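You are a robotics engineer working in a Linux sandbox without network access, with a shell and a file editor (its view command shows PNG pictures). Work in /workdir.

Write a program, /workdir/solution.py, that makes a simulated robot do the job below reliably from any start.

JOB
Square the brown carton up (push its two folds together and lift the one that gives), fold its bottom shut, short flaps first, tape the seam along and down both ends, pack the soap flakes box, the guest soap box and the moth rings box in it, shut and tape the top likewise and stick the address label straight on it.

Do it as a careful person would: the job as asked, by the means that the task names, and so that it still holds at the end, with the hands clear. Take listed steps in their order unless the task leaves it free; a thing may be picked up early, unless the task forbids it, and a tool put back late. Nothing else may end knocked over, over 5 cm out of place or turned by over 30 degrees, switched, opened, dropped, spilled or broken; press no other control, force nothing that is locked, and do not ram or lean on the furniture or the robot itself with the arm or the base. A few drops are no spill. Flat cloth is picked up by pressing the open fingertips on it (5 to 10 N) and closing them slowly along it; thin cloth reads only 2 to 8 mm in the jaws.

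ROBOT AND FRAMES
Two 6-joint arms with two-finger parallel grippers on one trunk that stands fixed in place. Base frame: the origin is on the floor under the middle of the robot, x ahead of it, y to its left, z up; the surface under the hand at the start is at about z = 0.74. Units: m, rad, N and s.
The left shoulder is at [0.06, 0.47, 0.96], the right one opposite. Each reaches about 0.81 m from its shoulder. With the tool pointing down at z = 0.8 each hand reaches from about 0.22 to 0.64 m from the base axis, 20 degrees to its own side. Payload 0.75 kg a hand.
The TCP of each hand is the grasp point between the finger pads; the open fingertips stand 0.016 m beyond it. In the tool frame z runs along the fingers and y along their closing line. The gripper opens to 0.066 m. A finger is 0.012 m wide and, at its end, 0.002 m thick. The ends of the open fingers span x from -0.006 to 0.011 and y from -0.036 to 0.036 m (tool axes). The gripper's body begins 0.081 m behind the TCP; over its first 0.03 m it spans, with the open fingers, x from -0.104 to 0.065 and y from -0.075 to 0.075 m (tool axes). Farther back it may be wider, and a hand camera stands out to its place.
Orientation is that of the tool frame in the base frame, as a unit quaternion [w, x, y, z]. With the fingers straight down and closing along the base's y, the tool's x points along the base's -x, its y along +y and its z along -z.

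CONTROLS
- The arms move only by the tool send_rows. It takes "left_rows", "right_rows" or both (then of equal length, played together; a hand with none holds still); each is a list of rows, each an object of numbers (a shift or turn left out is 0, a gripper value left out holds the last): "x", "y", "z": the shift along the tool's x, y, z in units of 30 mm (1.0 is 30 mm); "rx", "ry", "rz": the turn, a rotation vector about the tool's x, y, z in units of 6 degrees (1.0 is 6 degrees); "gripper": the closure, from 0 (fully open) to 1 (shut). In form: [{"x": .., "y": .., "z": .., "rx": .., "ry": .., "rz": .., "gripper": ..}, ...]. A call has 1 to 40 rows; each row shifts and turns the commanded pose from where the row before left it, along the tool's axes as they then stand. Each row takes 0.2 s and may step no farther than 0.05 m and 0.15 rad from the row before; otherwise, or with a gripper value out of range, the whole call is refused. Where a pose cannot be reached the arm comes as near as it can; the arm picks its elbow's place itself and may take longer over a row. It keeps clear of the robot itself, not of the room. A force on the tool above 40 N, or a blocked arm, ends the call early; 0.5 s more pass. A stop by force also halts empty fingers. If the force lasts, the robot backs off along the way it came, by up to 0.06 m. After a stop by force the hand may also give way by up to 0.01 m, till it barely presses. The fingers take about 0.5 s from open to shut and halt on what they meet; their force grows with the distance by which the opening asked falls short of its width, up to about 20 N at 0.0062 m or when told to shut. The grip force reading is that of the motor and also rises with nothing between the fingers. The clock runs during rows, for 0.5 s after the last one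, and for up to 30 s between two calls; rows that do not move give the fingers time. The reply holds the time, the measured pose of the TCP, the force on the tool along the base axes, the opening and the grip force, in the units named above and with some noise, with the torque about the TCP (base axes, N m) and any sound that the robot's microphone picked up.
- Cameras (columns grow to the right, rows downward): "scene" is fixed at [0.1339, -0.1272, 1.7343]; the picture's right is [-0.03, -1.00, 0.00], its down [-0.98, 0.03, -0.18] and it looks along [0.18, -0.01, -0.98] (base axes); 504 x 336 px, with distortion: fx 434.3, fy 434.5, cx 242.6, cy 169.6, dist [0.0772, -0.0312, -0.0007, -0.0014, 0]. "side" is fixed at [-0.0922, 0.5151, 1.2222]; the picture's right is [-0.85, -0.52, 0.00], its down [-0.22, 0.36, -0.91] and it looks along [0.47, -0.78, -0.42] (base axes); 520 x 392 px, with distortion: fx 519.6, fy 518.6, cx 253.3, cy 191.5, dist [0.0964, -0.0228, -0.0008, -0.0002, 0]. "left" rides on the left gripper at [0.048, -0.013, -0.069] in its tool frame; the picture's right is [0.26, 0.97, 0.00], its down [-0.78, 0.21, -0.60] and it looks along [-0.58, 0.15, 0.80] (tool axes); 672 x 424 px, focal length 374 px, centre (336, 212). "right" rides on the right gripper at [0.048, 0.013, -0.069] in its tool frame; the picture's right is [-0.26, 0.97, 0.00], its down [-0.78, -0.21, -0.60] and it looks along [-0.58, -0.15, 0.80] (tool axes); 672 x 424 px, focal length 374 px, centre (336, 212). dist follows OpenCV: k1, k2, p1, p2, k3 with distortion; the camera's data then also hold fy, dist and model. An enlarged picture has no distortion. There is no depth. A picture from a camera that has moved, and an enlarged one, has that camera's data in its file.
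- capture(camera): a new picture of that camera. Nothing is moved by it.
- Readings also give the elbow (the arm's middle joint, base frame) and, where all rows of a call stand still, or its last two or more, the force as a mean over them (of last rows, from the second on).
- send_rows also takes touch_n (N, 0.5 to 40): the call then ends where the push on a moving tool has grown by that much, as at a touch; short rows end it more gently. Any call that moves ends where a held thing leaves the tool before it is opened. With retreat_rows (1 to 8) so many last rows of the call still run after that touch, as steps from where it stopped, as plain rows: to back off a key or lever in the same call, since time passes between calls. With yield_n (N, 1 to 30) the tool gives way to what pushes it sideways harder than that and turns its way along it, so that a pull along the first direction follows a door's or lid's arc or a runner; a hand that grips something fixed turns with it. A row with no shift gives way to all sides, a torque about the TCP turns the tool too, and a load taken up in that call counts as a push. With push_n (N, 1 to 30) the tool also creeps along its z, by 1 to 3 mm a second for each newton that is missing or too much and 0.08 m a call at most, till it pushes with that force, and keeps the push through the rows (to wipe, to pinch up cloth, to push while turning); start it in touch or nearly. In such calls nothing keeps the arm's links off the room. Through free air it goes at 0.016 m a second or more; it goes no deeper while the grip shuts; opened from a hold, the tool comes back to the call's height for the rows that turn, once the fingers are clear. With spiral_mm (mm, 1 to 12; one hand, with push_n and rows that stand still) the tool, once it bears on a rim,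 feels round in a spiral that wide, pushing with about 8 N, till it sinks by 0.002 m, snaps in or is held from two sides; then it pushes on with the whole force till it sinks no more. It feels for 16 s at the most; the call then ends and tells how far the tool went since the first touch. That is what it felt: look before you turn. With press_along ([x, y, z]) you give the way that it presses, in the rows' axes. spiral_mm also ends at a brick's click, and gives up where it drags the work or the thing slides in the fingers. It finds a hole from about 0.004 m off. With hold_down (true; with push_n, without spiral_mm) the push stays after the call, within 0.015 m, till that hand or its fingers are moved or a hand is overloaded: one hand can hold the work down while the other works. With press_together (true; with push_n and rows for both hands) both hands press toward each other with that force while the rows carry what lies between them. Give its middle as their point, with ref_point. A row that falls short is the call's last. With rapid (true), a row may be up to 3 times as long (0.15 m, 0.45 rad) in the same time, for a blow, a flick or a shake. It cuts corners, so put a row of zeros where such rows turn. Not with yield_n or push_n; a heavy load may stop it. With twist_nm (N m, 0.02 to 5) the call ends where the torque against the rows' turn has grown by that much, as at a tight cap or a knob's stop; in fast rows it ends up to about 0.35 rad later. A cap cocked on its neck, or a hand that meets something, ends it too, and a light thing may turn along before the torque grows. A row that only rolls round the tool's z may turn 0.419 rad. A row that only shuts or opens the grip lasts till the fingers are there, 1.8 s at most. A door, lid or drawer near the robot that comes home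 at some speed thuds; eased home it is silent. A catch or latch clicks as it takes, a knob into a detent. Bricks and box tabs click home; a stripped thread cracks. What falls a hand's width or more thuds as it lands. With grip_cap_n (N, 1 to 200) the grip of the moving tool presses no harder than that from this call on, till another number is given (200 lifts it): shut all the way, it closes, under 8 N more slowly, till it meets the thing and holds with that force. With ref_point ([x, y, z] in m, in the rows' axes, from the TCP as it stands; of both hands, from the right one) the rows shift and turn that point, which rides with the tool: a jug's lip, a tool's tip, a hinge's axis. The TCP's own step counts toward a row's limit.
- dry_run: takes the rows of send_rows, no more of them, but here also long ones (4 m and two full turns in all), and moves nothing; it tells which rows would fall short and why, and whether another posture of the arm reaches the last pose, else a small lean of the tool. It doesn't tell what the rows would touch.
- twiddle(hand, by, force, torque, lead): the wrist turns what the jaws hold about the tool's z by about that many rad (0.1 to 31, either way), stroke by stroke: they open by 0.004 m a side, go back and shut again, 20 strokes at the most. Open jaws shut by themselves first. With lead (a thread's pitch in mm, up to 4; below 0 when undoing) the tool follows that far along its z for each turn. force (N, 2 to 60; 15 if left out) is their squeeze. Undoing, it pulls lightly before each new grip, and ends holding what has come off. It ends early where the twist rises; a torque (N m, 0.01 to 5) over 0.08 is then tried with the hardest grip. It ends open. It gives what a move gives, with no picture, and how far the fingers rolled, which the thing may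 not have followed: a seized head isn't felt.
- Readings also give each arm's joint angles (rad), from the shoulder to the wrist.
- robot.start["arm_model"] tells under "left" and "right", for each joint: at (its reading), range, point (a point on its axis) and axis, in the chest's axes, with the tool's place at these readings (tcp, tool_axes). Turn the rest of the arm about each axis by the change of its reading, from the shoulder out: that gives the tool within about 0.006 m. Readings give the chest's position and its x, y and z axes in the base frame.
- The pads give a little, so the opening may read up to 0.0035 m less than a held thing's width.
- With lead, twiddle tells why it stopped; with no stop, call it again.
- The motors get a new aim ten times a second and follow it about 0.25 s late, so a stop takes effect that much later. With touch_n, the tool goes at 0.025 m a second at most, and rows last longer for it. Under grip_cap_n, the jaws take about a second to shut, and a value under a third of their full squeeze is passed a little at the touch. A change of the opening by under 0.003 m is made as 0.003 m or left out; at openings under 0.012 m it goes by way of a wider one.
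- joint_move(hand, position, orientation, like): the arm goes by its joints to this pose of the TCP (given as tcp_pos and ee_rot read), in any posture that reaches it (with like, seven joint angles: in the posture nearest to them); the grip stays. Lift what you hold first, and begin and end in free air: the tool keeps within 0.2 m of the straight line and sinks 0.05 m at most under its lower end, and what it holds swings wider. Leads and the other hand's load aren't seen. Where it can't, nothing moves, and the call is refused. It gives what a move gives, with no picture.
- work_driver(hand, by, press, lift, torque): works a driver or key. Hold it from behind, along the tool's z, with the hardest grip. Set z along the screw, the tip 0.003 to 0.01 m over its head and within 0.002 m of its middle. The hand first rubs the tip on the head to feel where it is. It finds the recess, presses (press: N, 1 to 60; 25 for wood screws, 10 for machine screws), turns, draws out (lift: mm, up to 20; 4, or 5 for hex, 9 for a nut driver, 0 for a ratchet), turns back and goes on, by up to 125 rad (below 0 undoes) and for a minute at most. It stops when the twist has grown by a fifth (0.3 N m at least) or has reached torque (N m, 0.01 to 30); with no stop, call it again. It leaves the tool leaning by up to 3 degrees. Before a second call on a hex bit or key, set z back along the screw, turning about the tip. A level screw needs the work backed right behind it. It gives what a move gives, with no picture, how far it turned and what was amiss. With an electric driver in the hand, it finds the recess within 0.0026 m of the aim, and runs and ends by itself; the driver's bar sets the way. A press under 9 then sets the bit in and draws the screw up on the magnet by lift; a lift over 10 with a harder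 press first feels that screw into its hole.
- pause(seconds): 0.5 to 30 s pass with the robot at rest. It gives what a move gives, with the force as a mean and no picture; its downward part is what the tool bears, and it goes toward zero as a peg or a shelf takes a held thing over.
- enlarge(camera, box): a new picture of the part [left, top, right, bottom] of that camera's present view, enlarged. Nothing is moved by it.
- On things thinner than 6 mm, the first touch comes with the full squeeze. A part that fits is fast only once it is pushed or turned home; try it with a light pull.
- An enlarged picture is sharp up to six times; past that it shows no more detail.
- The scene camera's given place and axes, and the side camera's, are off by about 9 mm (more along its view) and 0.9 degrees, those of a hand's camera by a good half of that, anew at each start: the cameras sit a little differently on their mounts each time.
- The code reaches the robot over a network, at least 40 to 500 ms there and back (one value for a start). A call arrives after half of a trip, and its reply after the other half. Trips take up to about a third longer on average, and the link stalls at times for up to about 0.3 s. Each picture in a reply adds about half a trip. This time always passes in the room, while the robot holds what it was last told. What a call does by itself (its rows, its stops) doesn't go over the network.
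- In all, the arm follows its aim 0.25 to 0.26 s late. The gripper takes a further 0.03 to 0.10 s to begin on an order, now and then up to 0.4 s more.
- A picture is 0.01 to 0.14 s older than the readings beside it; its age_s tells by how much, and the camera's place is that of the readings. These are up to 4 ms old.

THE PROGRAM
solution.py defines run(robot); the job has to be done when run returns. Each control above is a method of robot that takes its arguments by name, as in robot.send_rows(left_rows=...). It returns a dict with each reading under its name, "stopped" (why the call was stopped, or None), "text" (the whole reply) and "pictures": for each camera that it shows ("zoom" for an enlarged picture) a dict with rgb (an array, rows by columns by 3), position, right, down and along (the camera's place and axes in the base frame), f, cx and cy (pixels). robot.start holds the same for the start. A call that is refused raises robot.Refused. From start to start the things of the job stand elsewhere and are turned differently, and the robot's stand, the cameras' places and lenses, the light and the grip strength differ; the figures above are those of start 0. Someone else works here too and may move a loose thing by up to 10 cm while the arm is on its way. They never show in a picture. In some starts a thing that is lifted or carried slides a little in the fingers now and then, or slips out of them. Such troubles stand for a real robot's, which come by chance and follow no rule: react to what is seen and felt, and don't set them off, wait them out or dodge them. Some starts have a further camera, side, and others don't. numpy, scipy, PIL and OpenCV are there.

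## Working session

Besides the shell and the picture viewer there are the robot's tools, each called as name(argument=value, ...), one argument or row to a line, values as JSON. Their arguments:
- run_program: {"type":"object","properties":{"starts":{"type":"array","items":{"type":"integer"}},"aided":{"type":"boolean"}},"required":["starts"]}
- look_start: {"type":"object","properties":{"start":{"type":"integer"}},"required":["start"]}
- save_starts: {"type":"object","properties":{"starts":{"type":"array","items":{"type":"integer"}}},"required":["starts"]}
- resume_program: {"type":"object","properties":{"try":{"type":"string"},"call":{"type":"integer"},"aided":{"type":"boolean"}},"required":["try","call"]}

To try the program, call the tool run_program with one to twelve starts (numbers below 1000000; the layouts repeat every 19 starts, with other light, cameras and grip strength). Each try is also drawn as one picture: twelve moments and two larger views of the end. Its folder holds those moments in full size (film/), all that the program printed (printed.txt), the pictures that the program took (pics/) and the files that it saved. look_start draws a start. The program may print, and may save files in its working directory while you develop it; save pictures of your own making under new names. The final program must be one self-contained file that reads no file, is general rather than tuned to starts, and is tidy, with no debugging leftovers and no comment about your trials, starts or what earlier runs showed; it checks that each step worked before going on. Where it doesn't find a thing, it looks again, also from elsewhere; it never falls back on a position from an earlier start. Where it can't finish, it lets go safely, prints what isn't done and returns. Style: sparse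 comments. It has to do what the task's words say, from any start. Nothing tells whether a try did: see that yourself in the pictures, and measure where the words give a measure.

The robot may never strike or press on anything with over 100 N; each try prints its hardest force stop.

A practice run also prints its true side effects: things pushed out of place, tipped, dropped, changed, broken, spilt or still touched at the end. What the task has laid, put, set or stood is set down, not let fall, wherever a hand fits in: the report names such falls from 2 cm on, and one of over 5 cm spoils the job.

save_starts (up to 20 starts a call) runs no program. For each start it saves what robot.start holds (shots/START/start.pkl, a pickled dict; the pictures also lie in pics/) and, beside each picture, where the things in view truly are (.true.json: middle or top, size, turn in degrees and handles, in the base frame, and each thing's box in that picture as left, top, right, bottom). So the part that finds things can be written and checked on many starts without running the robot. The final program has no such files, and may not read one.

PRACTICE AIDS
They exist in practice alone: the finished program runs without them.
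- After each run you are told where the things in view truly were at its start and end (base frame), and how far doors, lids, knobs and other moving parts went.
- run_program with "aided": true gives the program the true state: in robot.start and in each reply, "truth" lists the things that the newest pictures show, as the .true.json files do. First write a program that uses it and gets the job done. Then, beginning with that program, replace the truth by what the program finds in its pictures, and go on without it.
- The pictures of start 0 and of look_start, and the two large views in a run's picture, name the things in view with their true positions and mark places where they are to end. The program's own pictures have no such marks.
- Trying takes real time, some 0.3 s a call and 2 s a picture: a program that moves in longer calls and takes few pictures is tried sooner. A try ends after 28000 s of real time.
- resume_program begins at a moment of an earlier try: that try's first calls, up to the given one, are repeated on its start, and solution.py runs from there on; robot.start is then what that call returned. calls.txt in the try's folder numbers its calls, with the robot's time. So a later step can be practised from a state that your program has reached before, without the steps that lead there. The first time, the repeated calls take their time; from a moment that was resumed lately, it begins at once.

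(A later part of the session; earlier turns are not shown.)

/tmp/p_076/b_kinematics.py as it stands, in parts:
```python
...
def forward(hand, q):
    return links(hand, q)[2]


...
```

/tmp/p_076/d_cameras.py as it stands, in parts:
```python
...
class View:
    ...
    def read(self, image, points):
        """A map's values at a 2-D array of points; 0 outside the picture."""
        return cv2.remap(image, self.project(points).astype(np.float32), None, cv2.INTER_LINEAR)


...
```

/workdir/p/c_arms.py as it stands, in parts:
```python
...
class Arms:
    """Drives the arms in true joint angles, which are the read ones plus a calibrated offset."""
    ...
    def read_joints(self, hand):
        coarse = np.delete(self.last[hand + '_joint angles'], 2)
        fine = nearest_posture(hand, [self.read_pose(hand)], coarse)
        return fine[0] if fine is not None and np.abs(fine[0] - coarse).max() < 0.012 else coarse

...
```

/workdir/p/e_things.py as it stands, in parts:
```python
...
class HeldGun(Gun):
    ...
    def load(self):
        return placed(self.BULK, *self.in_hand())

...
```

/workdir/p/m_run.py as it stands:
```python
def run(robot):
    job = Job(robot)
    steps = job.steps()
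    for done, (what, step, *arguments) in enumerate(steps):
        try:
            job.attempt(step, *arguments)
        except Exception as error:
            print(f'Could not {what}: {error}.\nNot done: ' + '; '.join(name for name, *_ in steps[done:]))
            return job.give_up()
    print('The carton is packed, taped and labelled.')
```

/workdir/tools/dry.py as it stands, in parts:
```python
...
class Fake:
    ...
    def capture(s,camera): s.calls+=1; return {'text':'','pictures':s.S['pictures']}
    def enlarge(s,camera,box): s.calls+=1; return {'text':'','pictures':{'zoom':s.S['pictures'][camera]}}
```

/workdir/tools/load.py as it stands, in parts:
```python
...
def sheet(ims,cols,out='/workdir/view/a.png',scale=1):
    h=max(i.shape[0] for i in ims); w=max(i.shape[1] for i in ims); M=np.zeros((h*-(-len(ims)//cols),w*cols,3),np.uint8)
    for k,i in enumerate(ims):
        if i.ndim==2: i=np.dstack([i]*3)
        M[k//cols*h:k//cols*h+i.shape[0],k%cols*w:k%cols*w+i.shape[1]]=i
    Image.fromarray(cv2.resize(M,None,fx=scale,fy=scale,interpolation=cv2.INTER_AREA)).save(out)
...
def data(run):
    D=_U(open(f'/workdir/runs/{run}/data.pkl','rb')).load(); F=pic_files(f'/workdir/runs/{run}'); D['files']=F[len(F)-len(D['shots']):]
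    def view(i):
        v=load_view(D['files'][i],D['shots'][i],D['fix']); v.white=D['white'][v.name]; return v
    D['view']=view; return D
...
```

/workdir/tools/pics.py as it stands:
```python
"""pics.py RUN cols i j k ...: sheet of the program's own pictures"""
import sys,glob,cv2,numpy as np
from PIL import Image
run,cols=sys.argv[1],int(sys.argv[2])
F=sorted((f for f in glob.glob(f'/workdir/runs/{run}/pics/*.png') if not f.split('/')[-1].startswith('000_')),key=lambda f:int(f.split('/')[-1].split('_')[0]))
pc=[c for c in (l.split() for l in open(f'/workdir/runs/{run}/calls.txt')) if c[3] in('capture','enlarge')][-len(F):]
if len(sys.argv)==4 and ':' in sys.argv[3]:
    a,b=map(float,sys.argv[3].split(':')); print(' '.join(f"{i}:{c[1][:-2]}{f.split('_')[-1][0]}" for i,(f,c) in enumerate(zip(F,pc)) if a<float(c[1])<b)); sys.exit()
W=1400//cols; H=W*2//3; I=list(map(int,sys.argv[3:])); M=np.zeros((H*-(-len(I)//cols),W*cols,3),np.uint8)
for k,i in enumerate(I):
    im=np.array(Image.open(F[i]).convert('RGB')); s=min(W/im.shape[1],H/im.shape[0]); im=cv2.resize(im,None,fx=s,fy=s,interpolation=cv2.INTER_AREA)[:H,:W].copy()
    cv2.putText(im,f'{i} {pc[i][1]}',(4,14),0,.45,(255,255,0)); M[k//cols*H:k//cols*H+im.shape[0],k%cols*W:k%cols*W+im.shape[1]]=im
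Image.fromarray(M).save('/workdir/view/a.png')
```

```bash
cd /workdir && grep -E 'tape_right|GUN#|take_gun\.' runs/116_start133/log.txt | cut -c1-130 | head -30; echo; grep -E 'tape_right|GUN#' runs/116_start134/log.txt | cut -c1-130 | tail -16; python tools/pics.py 116_start133 4 206 207 208 210 211 212 213 214; grep -n "def tape_right" -A42 p/g_strokes.py
```

```text
329    take_gun.near send_ R[1, 0, 4] w65.9
333    take_gun.around send_ R[1, 0, 4] w65.9
334    take_gun.around send_ R[1, 0, 8] w21.8
335    take_gun.lift send_ R[-6, 3, -4] w21.8
336    take_gun.hang send_ R[8, -4, 0] w21.8
342 GUN#29 0.3,0.0,16.9 swing 7.6 share 0.48 | T (array([11., -1.,  9.]), 7.3)
353    to tape_right send_ R[-5, 1, -8] w21.8
353 READY tape_right right {} -8
354    tape_right.near send_ R[8, 0, 1] w21.8
355    tape_right.press send_ R[1, -2, 8] w22.2 heard: rip
356    tape_right.top send_ R[2, 1, -2] w21.8 heard: rip, rip, rip
357    tape_right.edge send_ R[-2, 2, -2] w21.8
358    tape_right.edge send_ R[6, -6, -7] w21.8
359    tape_right.edge send_ R[7, -5, -8] w21.8
360    tape_right.edge send_ R[5, -6, -8] w21.8
361    tape_right.edge send_ R[5, -8, -8] w21.8
362    tape_right.edge send_ R[5, -12, -6] w21.8 heard: rip
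363    tape_right.edge send_ R[5, -14, -7] w22.2 heard: rip
364    tape_right.edge send_ R[0, -8, 0] w22.2 heard: rip
365    tape_right.away send_ R[-1, 0, -9] w22.2 heard: snap
366    tape_right.away send_ R[-1, 1, -9] w22.2
378 GUN#33 -0.2,0.0,15.9 swing 8.0 share 0.46 | T (array([11., -1.,  9.]), 7.8)
404 GUN#36 -0.5,0.0,15.8 swing 6.9 share 0.50 | T (array([11., -1., 12.]), 6.3)
702    take_gun.near send_ R[1, -1, 3] w65.9
706    take_gun.around send_ R[2, -2, 4] w65.9
707    take_gun.around send_ R[3, 0, 6] w21.8
708    take_gun.lift send_ R[-8, 3, -5] w21.8
709    take_gun.hang send_ R[9, -4, 1] w21.8
715 GUN#75 -1.4,0.0,19.5 swing 6.4 share 0.46 | T (array([11., -1., 15.]), 5.0)
728    to tape_right send_ R[1, 0, 0] w21.8

378 GUN#33 0.8,0.0,24.8 swing -0.1 share 0.53 | T (array([ 2.,  4., 21.]), 1.3)
404 GUN#36 0.9,0.0,29.0 swing 0.7 share 0.54 | T (array([ 3.,  5., 25.]), 0.5)
655 GUN#70 2.0,0.0,19.1 swing 6.2 share 0.50 | T (array([ 3.,  4., 14.]), 6.8)
666    to tape_right send_ R[0, -1, -1] w21.7
666 READY tape_right right {} 14
667    tape_right.near send_ R[0, 0, -1] w21.7
668    tape_right.press send_ R[-1, -2, 7] w22.2 heard: rip
669    tape_right.top send_ R[-5, 0, 0] w22.6 heard: rip, rip, rip, rip
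670    tape_right.edge send_ R[-4, 4, 0] w22.1
671    tape_right.edge send_ R[4, -5, -8] w22.1
672    tape_right.edge send_ R[5, -9, -8] w22.1 heard: rip
673    tape_right.edge send_ R[4, -10, -8] w22.1
674    tape_right.edge send_ R[-5, 2, 0] w22.2 heard: rip
675    tape_right.away send_ R[0, 0, -9] w22.2 heard: snap
686 GUN#74 1.3,0.0,19.7 swing 5.0 share 0.49 | T (array([ 3.,  5., 15.]), 6.2)
712 GUN#77 2.2,0.0,25.4 swing 5.6 share 0.51 | T (array([ 2.,  4., 22.]), 5.8)
387:def tape_right(hand, c, held, press=0.012):
388-    """From the middle of the seam to the right end and down that wall."""
389-    pose = functools.partial(rolling, c, held)
390-    return dict(start=[pose(0.1, 0.1, 45, 90, 0, 0)], near=[pose(-0.02, 0.045, 45, 90, 0, 0), pose(-0.02, 0.015, 45, 90, 0, 0)],
391-                press=[pose(-0.02, 0.0015, 45, 90, press)],
392-                top=[pose(x, 0.0015, np.interp(x, [0.03, 0.108], [45, 60]), 90, press) for x in sweep(-0.02, 0.108, 0.01)],
393-                edge=[pose(0.122, 0.004, 65, 135, 0, 4), pose(0.118, -0.02, 80, 180, 0, -4.3)],
394-                land=[pose(0.108, -0.02, 80, 180, push, -4.3) for push in WALL_PRESSES],
395-                wall=[pose(0.108, -0.052, 80, 180, push, -4.3) for push in WALL_PRESSES[::-1]],
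396-                away=[pose(0.16, -0.02, 60, 180, 0, 0), pose(0.2, 0.05, 35, 180, 0, 0)])
397-
398-
399-@stroke(0.02, touches=('carton', 'tape gun'), cost=0.17, lean=(6, 9, 11, 13, 16))
400-def tape_left(hand, c, held, lean):
401-    """Up the left wall and along the seam, onto the first strip. The more the gun leans, the sooner its frame meets the edge."""
402-    pose = functools.partial(rolling, c, held)
403-    # Pressing on the wall bends the arm toward the robot, so the roller is aimed beyond the seam.
404-    wall = functools.partial(pose, skew=-5, aside=0.015)
405-    top = [pose(x, 0.0015, np.interp(x, [-0.098, 0], [21, 30]), 90, 0.012, aside=0.002 - 0.04 * x) for x in sweep(-0.098, 0, 0.01)]
406-    return dict(start=[pose(0.06, 0.06, 33, 90, 0, 0)],
407-                near=[pose(-0.135, 0.035, 26, 0, 0, 0), wall(-0.118, -0.04, lean + 1, 0, 0, 0)],
408-                press=[wall(-0.108, -0.04, lean, 0, 0.018)],
409-                wall=[wall(-0.108, z, np.interp(z, [-0.04, 0], [lean, lean + 5]), 0, 0.018, aside=0.017 + 0.05 * z)
410-                      for z in sweep(-0.04, 0, 0.005)],
411-                edge=[pose(x, z, 21 + (lean - 16) * rest, 90, 0.0125, skew=-5 * rest, aside=0.005 + 0.011 * rest)
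412-                      for x, z, rest in ((-0.104, 0.01, 0.7), (-0.104, 0.018, 0.3), (-0.098, 0.018, 0))],
413-                land=top[:1], top=top,
414-                away=[pose(0.1, 0.08, 40, 90, 0, 0)])
415-
416-
417-LABEL_SIDE = -0.03
418-
419-
420-@stroke(0.026, touches=('carton', 'label feeder'), apart=('start', 'near', 'around', 'peel'),
421-        sign=(1, -1), turn=(-25, -45, -5), dip=(12, 22))
422-def take_label(hand, label, c, sign, turn, dip):
423-    """Pinches the end that juts out of the feeder, and lays the label's other end down first."""
424-    def pose(point, way, pitch, back=0.0):
425-        ahead = rot(Z, turn) @ way
426-        return tip_at(point - back * (ahead - 0.2 * Z), rot(cross(Z, way), pitch) @ frame(ahead, sign * Z))
427-    end, spot, way = label.at(0, -0.042), c.at(-0.042, LABEL_SIDE, 0.002), c.ex
428-    high = max(spot[2] + 0.07 - end[2], 0.06)
429-    return dict(start=[raised(pose(end, label.ey, dip, 0.06), 0.06)], near=[pose(end, label.ey, dip, 0.04)],
```

View /workdir/view/a.png

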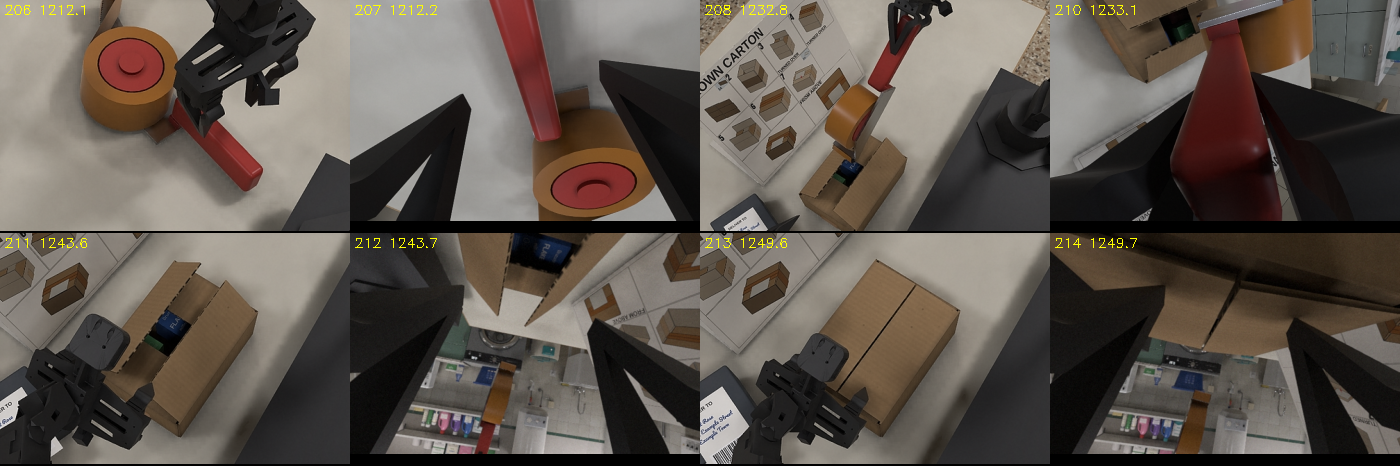

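```bash
cd /workdir && cat p/x_dev.py | cut -c1-220; sed -n 355,386p p/g_strokes.py; python - <<'E' 2>&1 | tail -20
exec(open('tools/load.py').read())
D=data('116_start133'); print(D.keys())
print(len(D['shots']), [type(x) for x in D['shots'][-1]])
E
```

```text
def run(robot):
    import resource, pickle, io, base64, time, traceback, zlib
    G = globals(); out = open('log.txt', 'w'); shots = []; looks = []; trace = []
    class Rec:
        def __init__(s, r): s.r = r; s.n = 0; s.Refused = r.Refused; s.start = r.start; s.truth = {}; s.tag = ''; s.clock = 0; s.drop = np.random.default_rng().uniform(*DROP) if DROP and not ('scene' in r.start.get('pict
        def __getattr__(s, k):
            def f(**kw):
                if DROP and s.drop is not None and k == 'send_rows' and 'right_rows' in kw and job.held:
                    for i, row in enumerate(kw['right_rows']):
                        s.drop -= 0.03 * math.hypot(row['x'], row['y'], row['z'])
                        if s.drop < 0:
                            s.drop = None; s.r.send_rows(right_rows=kw['right_rows'][:i] + [dict(row, gripper=0.4)]); s.r.send_rows(right_rows=[dict(gripper=1.0)])
                            r = dict(s.r.pause(seconds=1.0), stopped='dropped'); s.n += 3
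                            g = [t for t in s.r.capture(camera='scene').get('truth', []) if 'gun' in t['name']]; s.n += 1
                            print('DROPPED at', r['right_tcp_pos'], [(t['centre'], t['yaw'], t['tilt']) for t in g]); shots.append((s.n, 'scene', job.eyes.stated('scene'), NOTHING))
                            return r
                try: r = getattr(s.r, k)(**kw)
                except s.Refused as e: say('REFUSED', k, e); raise
                s.n += 1; s.clock = r.get('clock', s.clock)
                for t in r.get('truth') or []: s.truth[t['name']] = dict(t, call=s.n)
                if 'left_width' in r:
                    heard = [l for l in r['text'].split('\n') if l.startswith('heard')]
                    trace.append((s.n, s.tag, k, {a: b for a, b in r.items() if a not in ('truth', 'text', 'pictures')}, heard))
                    if k != 'pause' or heard or r.get('stopped'):
                        F = lambda h: np.round(r[h + '_wrist_force']).astype(int).tolist()
                        say('  ', s.tag, k[:5], *(f"{h[0].upper()}{F(h)} w{r[h + '_width'] * 1000:.1f}" for h in HANDS if h + '_rows' in kw or kw.get('hand') == h), *heard)
                if r.get('stopped') or 'out of reach' in r['text']: say('STOP', k, r['stopped'], [l for l in r['text'].split('\n') if 'reach' in l])
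                return r
            return f
    rec = Rec(robot)
    import builtins
    def say(*a): builtins.print(rec.n, *a, file=out, flush=True)
    class P(pickle.Pickler):
        def persistent_id(s, o):
            if o is rec: return '*'
            if callable(o) and G.get(getattr(o, '__name__', None)) is o and getattr(o, '__module__', None) == __name__: return o.__name__
    class U(pickle.Unpickler):
        def persistent_load(s, k): return rec if k == '*' else G[k]
    def dumps(o): b = io.BytesIO(); P(b).dump(o); return b.getvalue()
    import builtins; G['print'] = lambda *a: (say('NOTE', rec.tag, *a), builtins.print(rec.n, rec.tag, *a))
    locate0, best0 = locate, best_fit
    take0, refine0, search0, look0, do0, ready0, views0 = Eyes.take, refine, search, Worker.look, Worker.do, Worker.ready, Worker.views_of
    def take(s, name, box=None):
        v = take0(s, name, box); v.shot = len(shots); shots.append((rec.n, name, v.given, v.robot_shape)); return v
    def keep(f, views, cover): rec.fit = f.thing.but(), f.share, [v.shot for v in views], None, cover; return f
    def locate1(thing, views, cover): return keep(locate0(thing, views, cover), views, cover)
    def best1(guesses, views, cover=NOTHING): return keep(best0(guesses, views, cover), views, cover)
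    def show(t): return f'{t.x * 1000:.0f},{t.y * 1000:.0f},{t.yaw:.1f}' + (f' w{t.wall:.0f} n{t.near:.0f} r{t.right:.0f} f{t.far:.0f} l{t.left:.0f}' if isinstance(t, Carton) else '')
    def truth(t):
        T = {k: v for k, v in rec.truth.items() if v['call'] > rec.n - 5}; o = T.get({'carton': 'brown carton', 'tape gun': 'red tape gun'}.get(t.name, t.name))
        s = f"{o['centre']} {o['yaw']} t{o['tilt']}" if o else '-'
        if t.name == 'carton':
            end = 'top' if t.legs else 'bottom'; now = lambda k: '%.0f' % T['brown carton ' + k]['now'] if 'brown carton ' + k in T else '?'
            s += ' w' + now('left wall') + '/' + now('right wall') + ' ' + ' '.join(k[0].upper() + now(f'{k} {end} flap') for k in ('front', 'right', 'back', 'left'))
        return s
    def look(s, thing, *a, **k):
        before = thing.but(); rec.fit = None; first = len(shots)
        try: return look0(s, thing, *a, **k)
        finally:
            if rec.fit: looks.append((rec.n, rec.tag, before, thing.but(), rec.fit, dict(rec.truth), list(range(first, len(shots)))))
            say(f'LOOK#{len(looks) - 1}', thing.name, show(before), '->', show(rec.fit[0]) if rec.fit else '', f'share {rec.fit[1]:.2f}' if rec.fit else '', ''.join(shots[i][1][0] for i in range(first, len(shots))), '| T
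    def do(s, phase, *strokes, **k): rec.tag = strokes[0].make.__name__ + '.' + phase; return do0(s, phase, *strokes, **k)
    def ready(s, *strokes, **k):
        rec.tag = 'to ' + strokes[0].make.__name__
        try: return ready0(s, *strokes, **k)
        finally: say('READY', *(f'{t.make.__name__} {t.hand} {t.variant} {1000 * (t.slack or 0):.0f}' for t in strokes))
    measure0 = Job.measure_gun; rec.best = 0
    def refine1(*a): f = refine0(*a); rec.best = max(rec.best, f.share); return f
    G['refine'] = refine1
    def measure(s):
        before = s.held.but(); first = len(shots); rec.best = 0
        try: return measure0(s)
        finally:
            h = s.held; g = rec.truth.get('red tape gun'); p, R = s.arms.pose('right'); t = ''
            if g and g.get('handles'):
                a, d = R.T @ (np.array(g['handles'][0]) - p), R.T @ (np.array(g['centre']) - g['handles'][0]); t = (a * 1000).round(), round(math.degrees(math.atan2(-d[0], d[2])), 1)
            if h and len(shots) > first:
                say(f'GUN#{len(looks)} {h.x * 1000:.1f},{h.y * 1000:.1f},{h.z * 1000:.1f} swing {h.swing:.1f} share {rec.best:.2f} | T', t)
                looks.append((rec.n, rec.tag, before, h.but(), None, dict(rec.truth), list(range(first, len(shots)))))
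    Eyes.take, Worker.look, Worker.do, Worker.ready, Job.measure_gun, G['locate'], G['best_fit'] = take, look, do, ready, measure, locate1, best1
    recover0, seek0 = Job.recover, Worker.seek
    def recover(s):
        rec.tag = 'recover'; recover0(s); say('RECOVERED', *(f'{t.name[:4]} {show(t)} T {truth(t)};' for t in s.things.values()))
    def seek(s, t, v):
        try: seek0(s, t, v)
        finally: say('SEEK', t.name, show(t), getattr(t, 'size', ''), '| T', truth(t))
    Job.recover, Worker.seek = recover, seek
    if RESUME and robot.start.get('clock') != 0:
        r = robot.pause(seconds=0.5); far = lambda j: sum(np.abs(np.subtract(j[0].arms.last[h + '_joint angles'], r[h + '_joint angles'])).sum() for h in HANDS)
        job, first, rec.n = min((U(io.BytesIO(zlib.decompress(base64.b64decode(b)))).load() for b in RESUME), key=far); rec.n += 1
    else:
        job, first = Job(rec), 0
    say('LIMITS', *(resource.getrlimit(k) for k in (resource.RLIMIT_AS, resource.RLIMIT_DATA, resource.RLIMIT_CPU)))
    t0 = time.time(); status = 'finished'
    try:
        for i, (what, step, *args) in list(enumerate(job.steps()))[first:first + 1 if LAST == 0 else LAST]:
            open(f'state{i}.pkl', 'wb').write(dumps((job, i, rec.n))); say(f'STEP {i} {what} clock {rec.clock:.0f} real {time.time() - t0:.0f} MB {resource.getrusage(0).ru_maxrss // 1024}')
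            job.attempt(step, *args)
        open(f'state{i + 1}.pkl', 'wb').write(dumps((job, i + 1, rec.n)))
    except Exception as e:
        status = f'{i} {what}: {e!r}'; say('FAILED', rec.tag, traceback.format_exc()[-700:])
        try: job.arms.pause(); [job.eyes.take(n) for n in (*job.eyes.fixed, *HANDS)]
        except Exception: pass
    finally:
        open('data.pkl', 'wb').write(dumps(dict(shots=shots, looks=looks, trace=trace, fix=job.eyes.fix, white=job.eyes.white, truth=rec.truth)))
    builtins.print(status, f'| call {rec.n} real {time.time() - t0:.0f} MB {resource.getrusage(0).ru_maxrss // 1024}')
    origin, turn = held.but(give=0).in_hand()
    R = axes(lean - give) @ turn.T
    return roller - axes(lean) @ Gun.ROLLER - R @ origin + 0.006 * Z, R


@stroke(0.02, touches=('tape gun',))
def show_gun(hand, c, held):
    return dict(start=[rolling(c, held, 0, 0.1, 45, 90, 0, 0)])


def holding(c, along, turn, lean, sign):
    axes = c.axes @ rot(Z, turn) @ frame(leaning(-X, lean), sign * Y)
    return lambda up, across=0.0: tip_at(c.at(along, across, up), axes)


@stroke(sign=(1, -1))
def hold_end(hand, c, sign):
    """Holds both long flaps down at the left end."""
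    pose = holding(c, -0.08, 0, 42, sign)
    clear = moved(pose(0.11), -0.02 * c.ex)
    return dict(start=[clear], near=[pose(0.065)], press=[pose(-0.012)], away=[pose(0.04), clear])


@stroke(sign=(1, -1))
def hold_edge(hand, c, sign):
    """Holds the carton down by its near flap, clear of the seam."""
    pose = holding(c, -0.035, 80, 47, sign)
    return dict(start=[pose(0.08, -0.1)], near=[pose(0.025, -0.052)], press=[pose(-0.025, -0.052)],
                away=[pose(0.02, -0.052), pose(0.08, -0.1)])


@stroke(0.02, touches=('carton', 'tape gun'))
dict_keys(['shots', 'looks', 'trace', 'fix', 'white', 'truth', 'files', 'view'])
331 [<class 'int'>, <class 'str'>, <class 'numpy.ndarray'>, <class 'numpy.ndarray'>]
```

```bash
cd /workdir && cat > /tmp/g1.py <<'E'
exec(open('/workdir/tools/load.py').read())
for run in sys.argv[1:]:
    D=data(run); tr={n:r for n,tag,k,r,h in D['trace']}
    print(run)
    for n,tag,b,a,fit,T,sh in D['looks']:
        g=T.get('red tape gun')
        if not g or not g.get('handles') or g['centre'][2]<0.85: continue
        m=max(k for k in tr if k<=g['call']); A=Arms.__new__(Arms); A.last=tr[m]; p,R=forward('right',A.read_joints('right')+D['fix']['right'][6:])
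        a_,d=R.T@(np.array(g['handles'][0])-p),R.T@(np.array(g['centre'])-g['handles'][0])
        print(n,g['call'],tag,(a_*1000).round(),round(math.degrees(math.atan2(-d[0],d[2])),1),round(math.degrees(math.atan2(d[1],d[2])),1), round(tr[m]['right_width']*1000,1))
E
OMP_NUM_THREADS=1 python /tmp/g1.py 116_start133 2>&1 | tail -30; sed -n 335,358p p/g_strokes.py
```

```text
116_start133
342 342 to show_gun [11. -1.  9.] 7.3 10.1 21.8
347 347 to hold_end [12.  1.  7.] 7.1 9.9 21.8
352 352 hold_end.press [12.  1.  7.] 7.1 9.9 21.8
371 371 hold_end.away [12.  1. 10.] 8.1 5.3 22.2
378 378 to show_gun [11. -1.  9.] 7.8 5.5 22.2
383 383 to hold_edge [12.  1.  6.] 5.1 7.6 21.8
398 398 hold_edge.away [11. -0. 13.] 5.9 10.1 21.8
404 404 to show_gun [11. -1. 12.] 6.3 10.6 21.8
715 715 to show_gun [11. -1. 15.] 5.0 9.4 21.8
722 722 to hold_end [13.  1. 17.] 2.4 9.7 21.8
727 727 hold_end.press [13.  1. 18.] 2.3 9.9 21.8
745 745 hold_end.away [13. -1. 19.] 1.2 4.0 22.9
755 755 recover [13.  0. 17.] 0.6 5.1 22.6
759 759 to watch [13.  1. 16.] 0.2 4.5 22.6


@stroke(touches=('tape gun',), tilt=(20, 30))
def lay_gun(hand, gun, swing, slid, tilt):
    first = 90 - tilt - swing
    touch = gun_arc(gun, first, tilt, slid)
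    return dict(start=[hanging(gun)], near=[raised(touch, 0.06), raised(touch, 0.012)], touch=[touch],
                lay=[raised(gun_arc(gun, angle, tilt * angle / first, slid), -0.002) for angle in sweep(first, 0, 5)],
                away=[raised(gun_arc(gun, 0, 0, slid), 0.12)])


WALL_PRESSES = sweep(-0.003, 0.024, 0.003)


def rolling(c, held, x, z, lean, facing, press, give=6.2, skew=0.0, aside=0.0):
    """The roller pressed on a place of the seam's line, on a face from 0 (left wall) by 90 (top) to 180 (right wall)."""
    def axes(angle):
        pull = rot(Z, skew) @ c.ex
        return np.column_stack([leaning(pull, angle), Z * sin(angle) - pull * cos(angle), cross(Z, pull)])
    roller = c.at(x, aside, z) + (Z * sin(facing) - c.ex * cos(facing)) * (0.0125 - press)
    origin, turn = held.but(give=0).in_hand()
    R = axes(lean - give) @ turn.T
    return roller - axes(lean) @ Gun.ROLLER - R @ origin + 0.006 * Z, R
```

```bash
cd /workdir && awk '$1>=378 && $1<=420' runs/116_start133/log.txt | cut -c1-130 | grep -v LOOK; python - <<'E' 2>&1 | tail
exec(open('tools/load.py').read())
ims=[]
for run in ('116_start133','116_start134'):
    D=data(run)
    for n,tag,b,a,fit,T,sh in D['looks']:
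        if tag=='to take_gun':
            for i in sh:
                im=np.array(Image.open(D['files'][i]).convert('RGB')); ims.append(cv2.resize(im,(480,320)))
sheet(ims,4)
E
```

```text
378 GUN#33 -0.2,0.0,15.9 swing 8.0 share 0.46 | T (array([11., -1.,  9.]), 7.8)
379    to hold_edge send_ R[3, 0, -5] w22.2
380    to hold_edge send_ L[0, 8, -1] w65.9
380 READY hold_edge left {'sign': 1} 7
384    hold_edge.near send_ L[0, -4, 3] w65.9
385    hold_edge.press send_ L[0, -2, 18] w65.9
386    to tape_left send_ R[-8, -1, -11] w21.8
386 READY tape_left right {'lean': 16} 1
387    tape_left.near send_ R[0, 2, -1] w21.8
388    tape_left.press send_ R[-11, -6, -14] w22.9 heard: rip
389    tape_left.wall send_ R[7, 12, 0] w22.9 heard: rip
390    tape_left.edge send_ R[12, 12, 9] w21.8
391    tape_left.land send_ R[9, 9, 16] w21.8 heard: rip
392    tape_left.top send_ R[7, 5, 12] w21.8 heard: rip, rip, rip
393    tape_left.away send_ R[-7, 2, -12] w21.8 heard: snap
394    hold_edge.away send_ L[0, 4, -5] w65.9
399    to show_gun send_ R[8, 0, 3] w21.8
399 READY show_gun right {} 15
404 GUN#36 -0.5,0.0,15.8 swing 6.9 share 0.50 | T (array([11., -1., 12.]), 6.3)
405    to lay_gun send_ R[1, 0, 0] w21.8
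405 READY lay_gun right {'tilt': 20} 15
406    lay_gun.near send_ R[1, 1, 0] w21.8
407    lay_gun.touch send_ R[0, -1, 6] w21.8
408    lay_gun.lay send_ R[-2, -1, 12] w21.8
409    lay_gun.lay send_ R[0, 1, 3] w65.9
410    lay_gun.away send_ R[-1, 0, -6] w65.9
414    to watch send_ L[8, -12, 4] w65.9
414 READY watch left {'side': 0, 'steep': 48, 'flip': 1} 15
415    to watch send_ R[0, 0, -5] w65.9
415 READY watch right {'side': 0, 'steep': 48, 'flip': 1} 15
419 STEP 6 turn the carton over clock 732 real 1001 MB 389
420    to carry send_ L[6, -10, -3] w65.9
```

View /workdir/view/a.png

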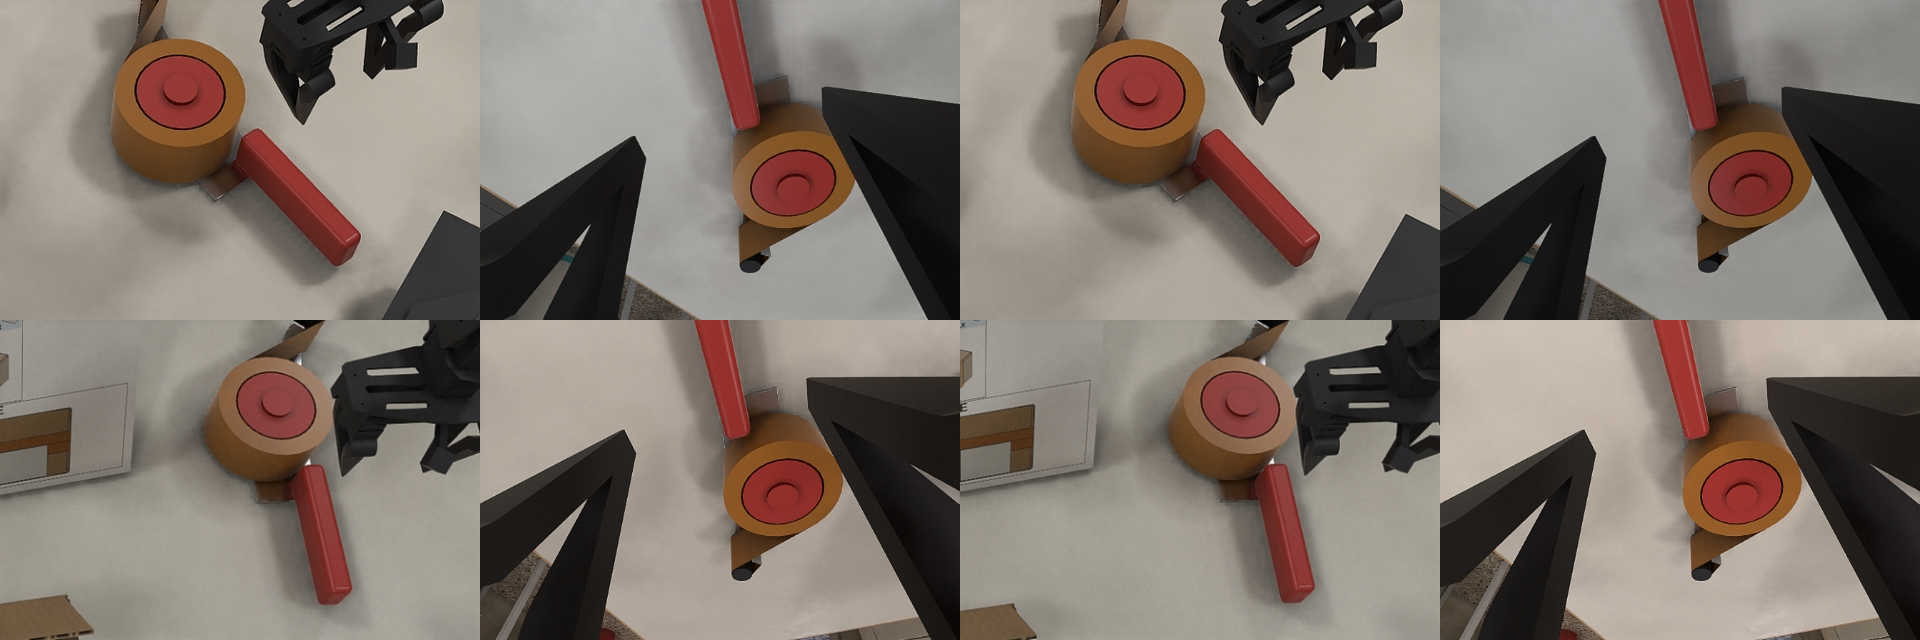

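```bash
cd /workdir && grep -l "does not hold the flaps" runs/*/printed.txt | tr '\n' ' '; echo; for f in runs/1[01]*/log.txt runs/09*/log.txt; do awk -v f=$f '/tape_right.top/ && !/rip/ {print f, $0}' $f; done | cut -c1-150 | head; cat /tmp/pa.py; cat tools/build.py | cut -c1-200
```

```text
runs/076_start1/printed.txt runs/092_start64/printed.txt runs/100_start90/printed.txt runs/116_start133/printed.txt 
runs/101_start94/log.txt 347 NOTE tape_right.top DROPPED at [0.3381, -0.3801, 1.1034] [([0.365, -0.29, 1.052], 68.0, 81)]
runs/101_start94/log.txt 347 NOTE tape_right.top Try 1 of 6: a hand was stopped.
runs/116_start133/log.txt 731    tape_right.top send_ R[-6, 4, 1] w22.6
runs/092_start64/log.txt 394    tape_right.top send_ R[1, 1, 4] w22.7
def attempt(self, step, *arguments):
    self.arms.pause()
    for hand in HANDS:
        self.arms.resync(hand); self.arms.width[hand] = OPEN
    self.tries = 1
    self.recover()
    step(*arguments)
Job.attempt = attempt
"""build.py final | dev [LAST] [RUN:STEP ...]"""
import sys,glob,base64,zlib,re
a=sys.argv[1:]; src=''.join(open(f).read() for f in sorted(glob.glob('/workdir/p/[a-l]_*.py')))
if a[0]=='final': src+=open('/workdir/p/m_run.py').read()
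else:
    R=[]; last=[x for x in a[1:] if x.isdigit()]; drop=[x[5:] for x in a if x.startswith('drop=')]
    for run,step in (x.split(':') for x in a[1:] if ':' in x and '=' not in x):
        d=f'/workdir/runs/{run}'; R.append(base64.b64encode(zlib.compress(open(f'{d}/state{step}.pkl','rb').read())).decode())
        print('try',run,'call',re.search(rf'^(\d+) STEP {step} .*',open(d+'/log.txt').read(),re.M).group(0))
    src+=''.join(open(x[6:]).read() for x in a if x.startswith('patch='))
    src+=f'DROP={drop[0] if drop else None}\nRESUME={R!r}\nLAST={last[0] if last else None}\n'+open('/workdir/p/x_dev.py').read()
compile(src,'solution.py','exec'); open('/workdir/solution.py','w').write(src); print(len(src.split('\n')),'lines')
```

```bash
cd /workdir && cp solution.py /tmp/dev_prev.py && cat > solution.py <<'E'
def run(robot):
    r = robot.capture(camera='scene')
    for t in r.get('truth', []):
        if 'gun' in t['name'] or t['name'] == 'brown carton': print(t)
    robot.enlarge(camera='scene', box=[180, 60, 400, 210])
    robot.capture(camera='left'); robot.capture(camera='right')
    try: robot.capture(camera='side')
    except Exception as e: print(e)
E
```

```text
(no output)
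```

resume_program(
  try="116_start133",
  call=730,
  aided=true,
)

```text
start 133: the program ran to its end; ended at 1258 s after 5 calls; force stops 0; side effects: parcel back top is still touched; parcel front top is still touched; parcel gun is still touched; picture: runs/117_start133/film.png
truly, at the start (base frame, m): brown carton middle [0.344, -0.189, 0.742], turned -103.0 degrees; soap flakes box middle [0.309, 0.015, 0.77], turned 15.0 degrees; brown carton inside top [0.303, -0.18, 0.818], turned -103.0 degrees; guest soap box middle [0.327, 0.127, 0.76], turned -74.0 degrees; moth rings box middle [0.227, 0.054, 0.771], turned -115.0 degrees; address label middle [0.468, 0.078, 0.815], turned -112.0 degrees; label feeder middle [0.492, 0.068, 0.777], turned -112.0 degrees; brown carton back wall middle [0.31, -0.335, 0.751], turned to 178.0 degrees (shut 90.0, open 0.0); brown carton back bottom flap middle [0.226, -0.316, 0.751], turned to 0.0 degrees (shut 90.0, open 0.0); brown carton back top flap middle [0.394, -0.355, 0.751], turned to 0.0 degrees (shut 90.0, open 0.0); brown carton left wall middle [0.351, -0.16, 0.748], turned to 2.0 degrees (shut 90.0, open 0.0); brown carton left bottom flap middle [0.271, -0.141, 0.748], turned to 0.0 degrees (shut 90.0, open 0.0); brown carton front bottom flap middle [0.26, -0.17, 0.742], turned to 0.0 degrees (shut 90.0, open 0.0); brown carton front top flap middle [0.428, -0.209, 0.742], turned to 0.0 degrees (shut 90.0, open 0.0); brown carton left top flap middle [0.431, -0.179, 0.748], turned to 0.0 degrees (shut 90.0, open 0.0); carton leaflet middle [0.615, -0.26, 0.873], turned -97.0 degrees
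truly, at the end (base frame, m): brown carton middle [0.421, -0.161, 0.79], turned -93.0 degrees; guest soap box middle [0.32, -0.119, 0.767], turned -93.0 degrees; address label middle [0.468, 0.078, 0.815], turned -112.0 degrees; brown carton left top flap middle [0.348, -0.088, 0.834], turned to 90.0 degrees (shut 90.0, open 0.0); brown carton left wall middle [0.35, -0.05, 0.79], turned to 89.5 degrees (shut 90.0, open 0.0); brown carton front top flap middle [0.383, -0.159, 0.839], turned to 89.1 degrees (shut 90.0, open 0.0); brown carton back top flap middle [0.305, -0.155, 0.838], turned to 90.3 degrees (shut 90.0, open 0.0); red tape gun middle [0.334, -0.195, 0.987], turned 94.0 degrees; brown carton back wall middle [0.267, -0.153, 0.79], turned to 90.5 degrees (shut 90.0, open 0.0); brown carton right top flap middle [0.34, -0.226, 0.834], turned to 90.0 degrees (shut 90.0, open 0.0); brown carton right wall middle [0.338, -0.264, 0.79], turned to 89.5 degrees (shut 90.0, open 0.0); label feeder middle [0.492, 0.068, 0.777], turned -112.0 degrees; carton leaflet middle [0.615, -0.26, 0.873], turned -97.0 degrees
truly, parts that move: brown carton back wall turns from 90 (shut) to 0 (open) degrees: 178 at the start, 88.2 to 178 on the way, 90.5 at the end; brown carton back bottom flap turns from 90 (shut) to 0 (open) degrees: 0 at the start, -3.6 to 90.3 on the way, 90 at the end; brown carton back top flap turns from 90 (shut) to 0 (open) degrees: 0 at the start, -45.1 to 90.5 on the way, 90.3 at the end; brown carton left wall turns from 90 (shut) to 0 (open) degrees: 2 at the start, 2 to 91.8 on the way, 89.5 at the end; brown carton left bottom flap turns from 90 (shut) to 0 (open) degrees: 0 at the start, 0 to 91 on the way, 89.7 at the end; brown carton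 front bottom flap turns from 90 (shut) to 0 (open) degrees: 0 at the start, -6.8 to 90.3 on the way, 90 at the end; brown carton front top flap turns from 90 (shut) to 0 (open) degrees: 0 at the start, -47.6 to 89.1 on the way, 89.1 at the end; brown carton left top flap turns from 90 (shut) to 0 (open) degrees: 0 at the start, -52.5 to 94.3 on the way, 90 at the end
{'name': 'brown carton', 'centre': [0.421, -0.161, 0.79], 'size': [0.21, 0.096, 0.004], 'yaw': -93.0, 'tilt': 90, 'foot_top_z': [0.742, 0.838]}
{'name': 'red tape gun', 'centre': [0.334, -0.195, 0.987], 'size': [0.307, 0.125, 0.058], 'yaw': 94.0, 'tilt': 94, 'foot_top_z': [0.833, 1.141], 'handles': [[0.338, -0.274, 1.04]]}
```

```bash
cd /workdir && ls runs/117_start133/pics; python - <<'E'
exec(open('tools/load.py').read())
F=[f for f in sorted(glob.glob('runs/117_start133/pics/*.png'))][-5:]; print(F)
sheet([np.array(Image.open(f).convert('RGB')) for f in F],3)
E
```

```text
788_scene.json
788_scene.png
789_zoom.json
789_zoom.png
790_left.json
790_left.png
791_right.json
791_right.png
792_side.json
792_side.png
['runs/117_start133/pics/788_scene.png', 'runs/117_start133/pics/789_zoom.png', 'runs/117_start133/pics/790_left.png', 'runs/117_start133/pics/791_right.png', 'runs/117_start133/pics/792_side.png']
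```

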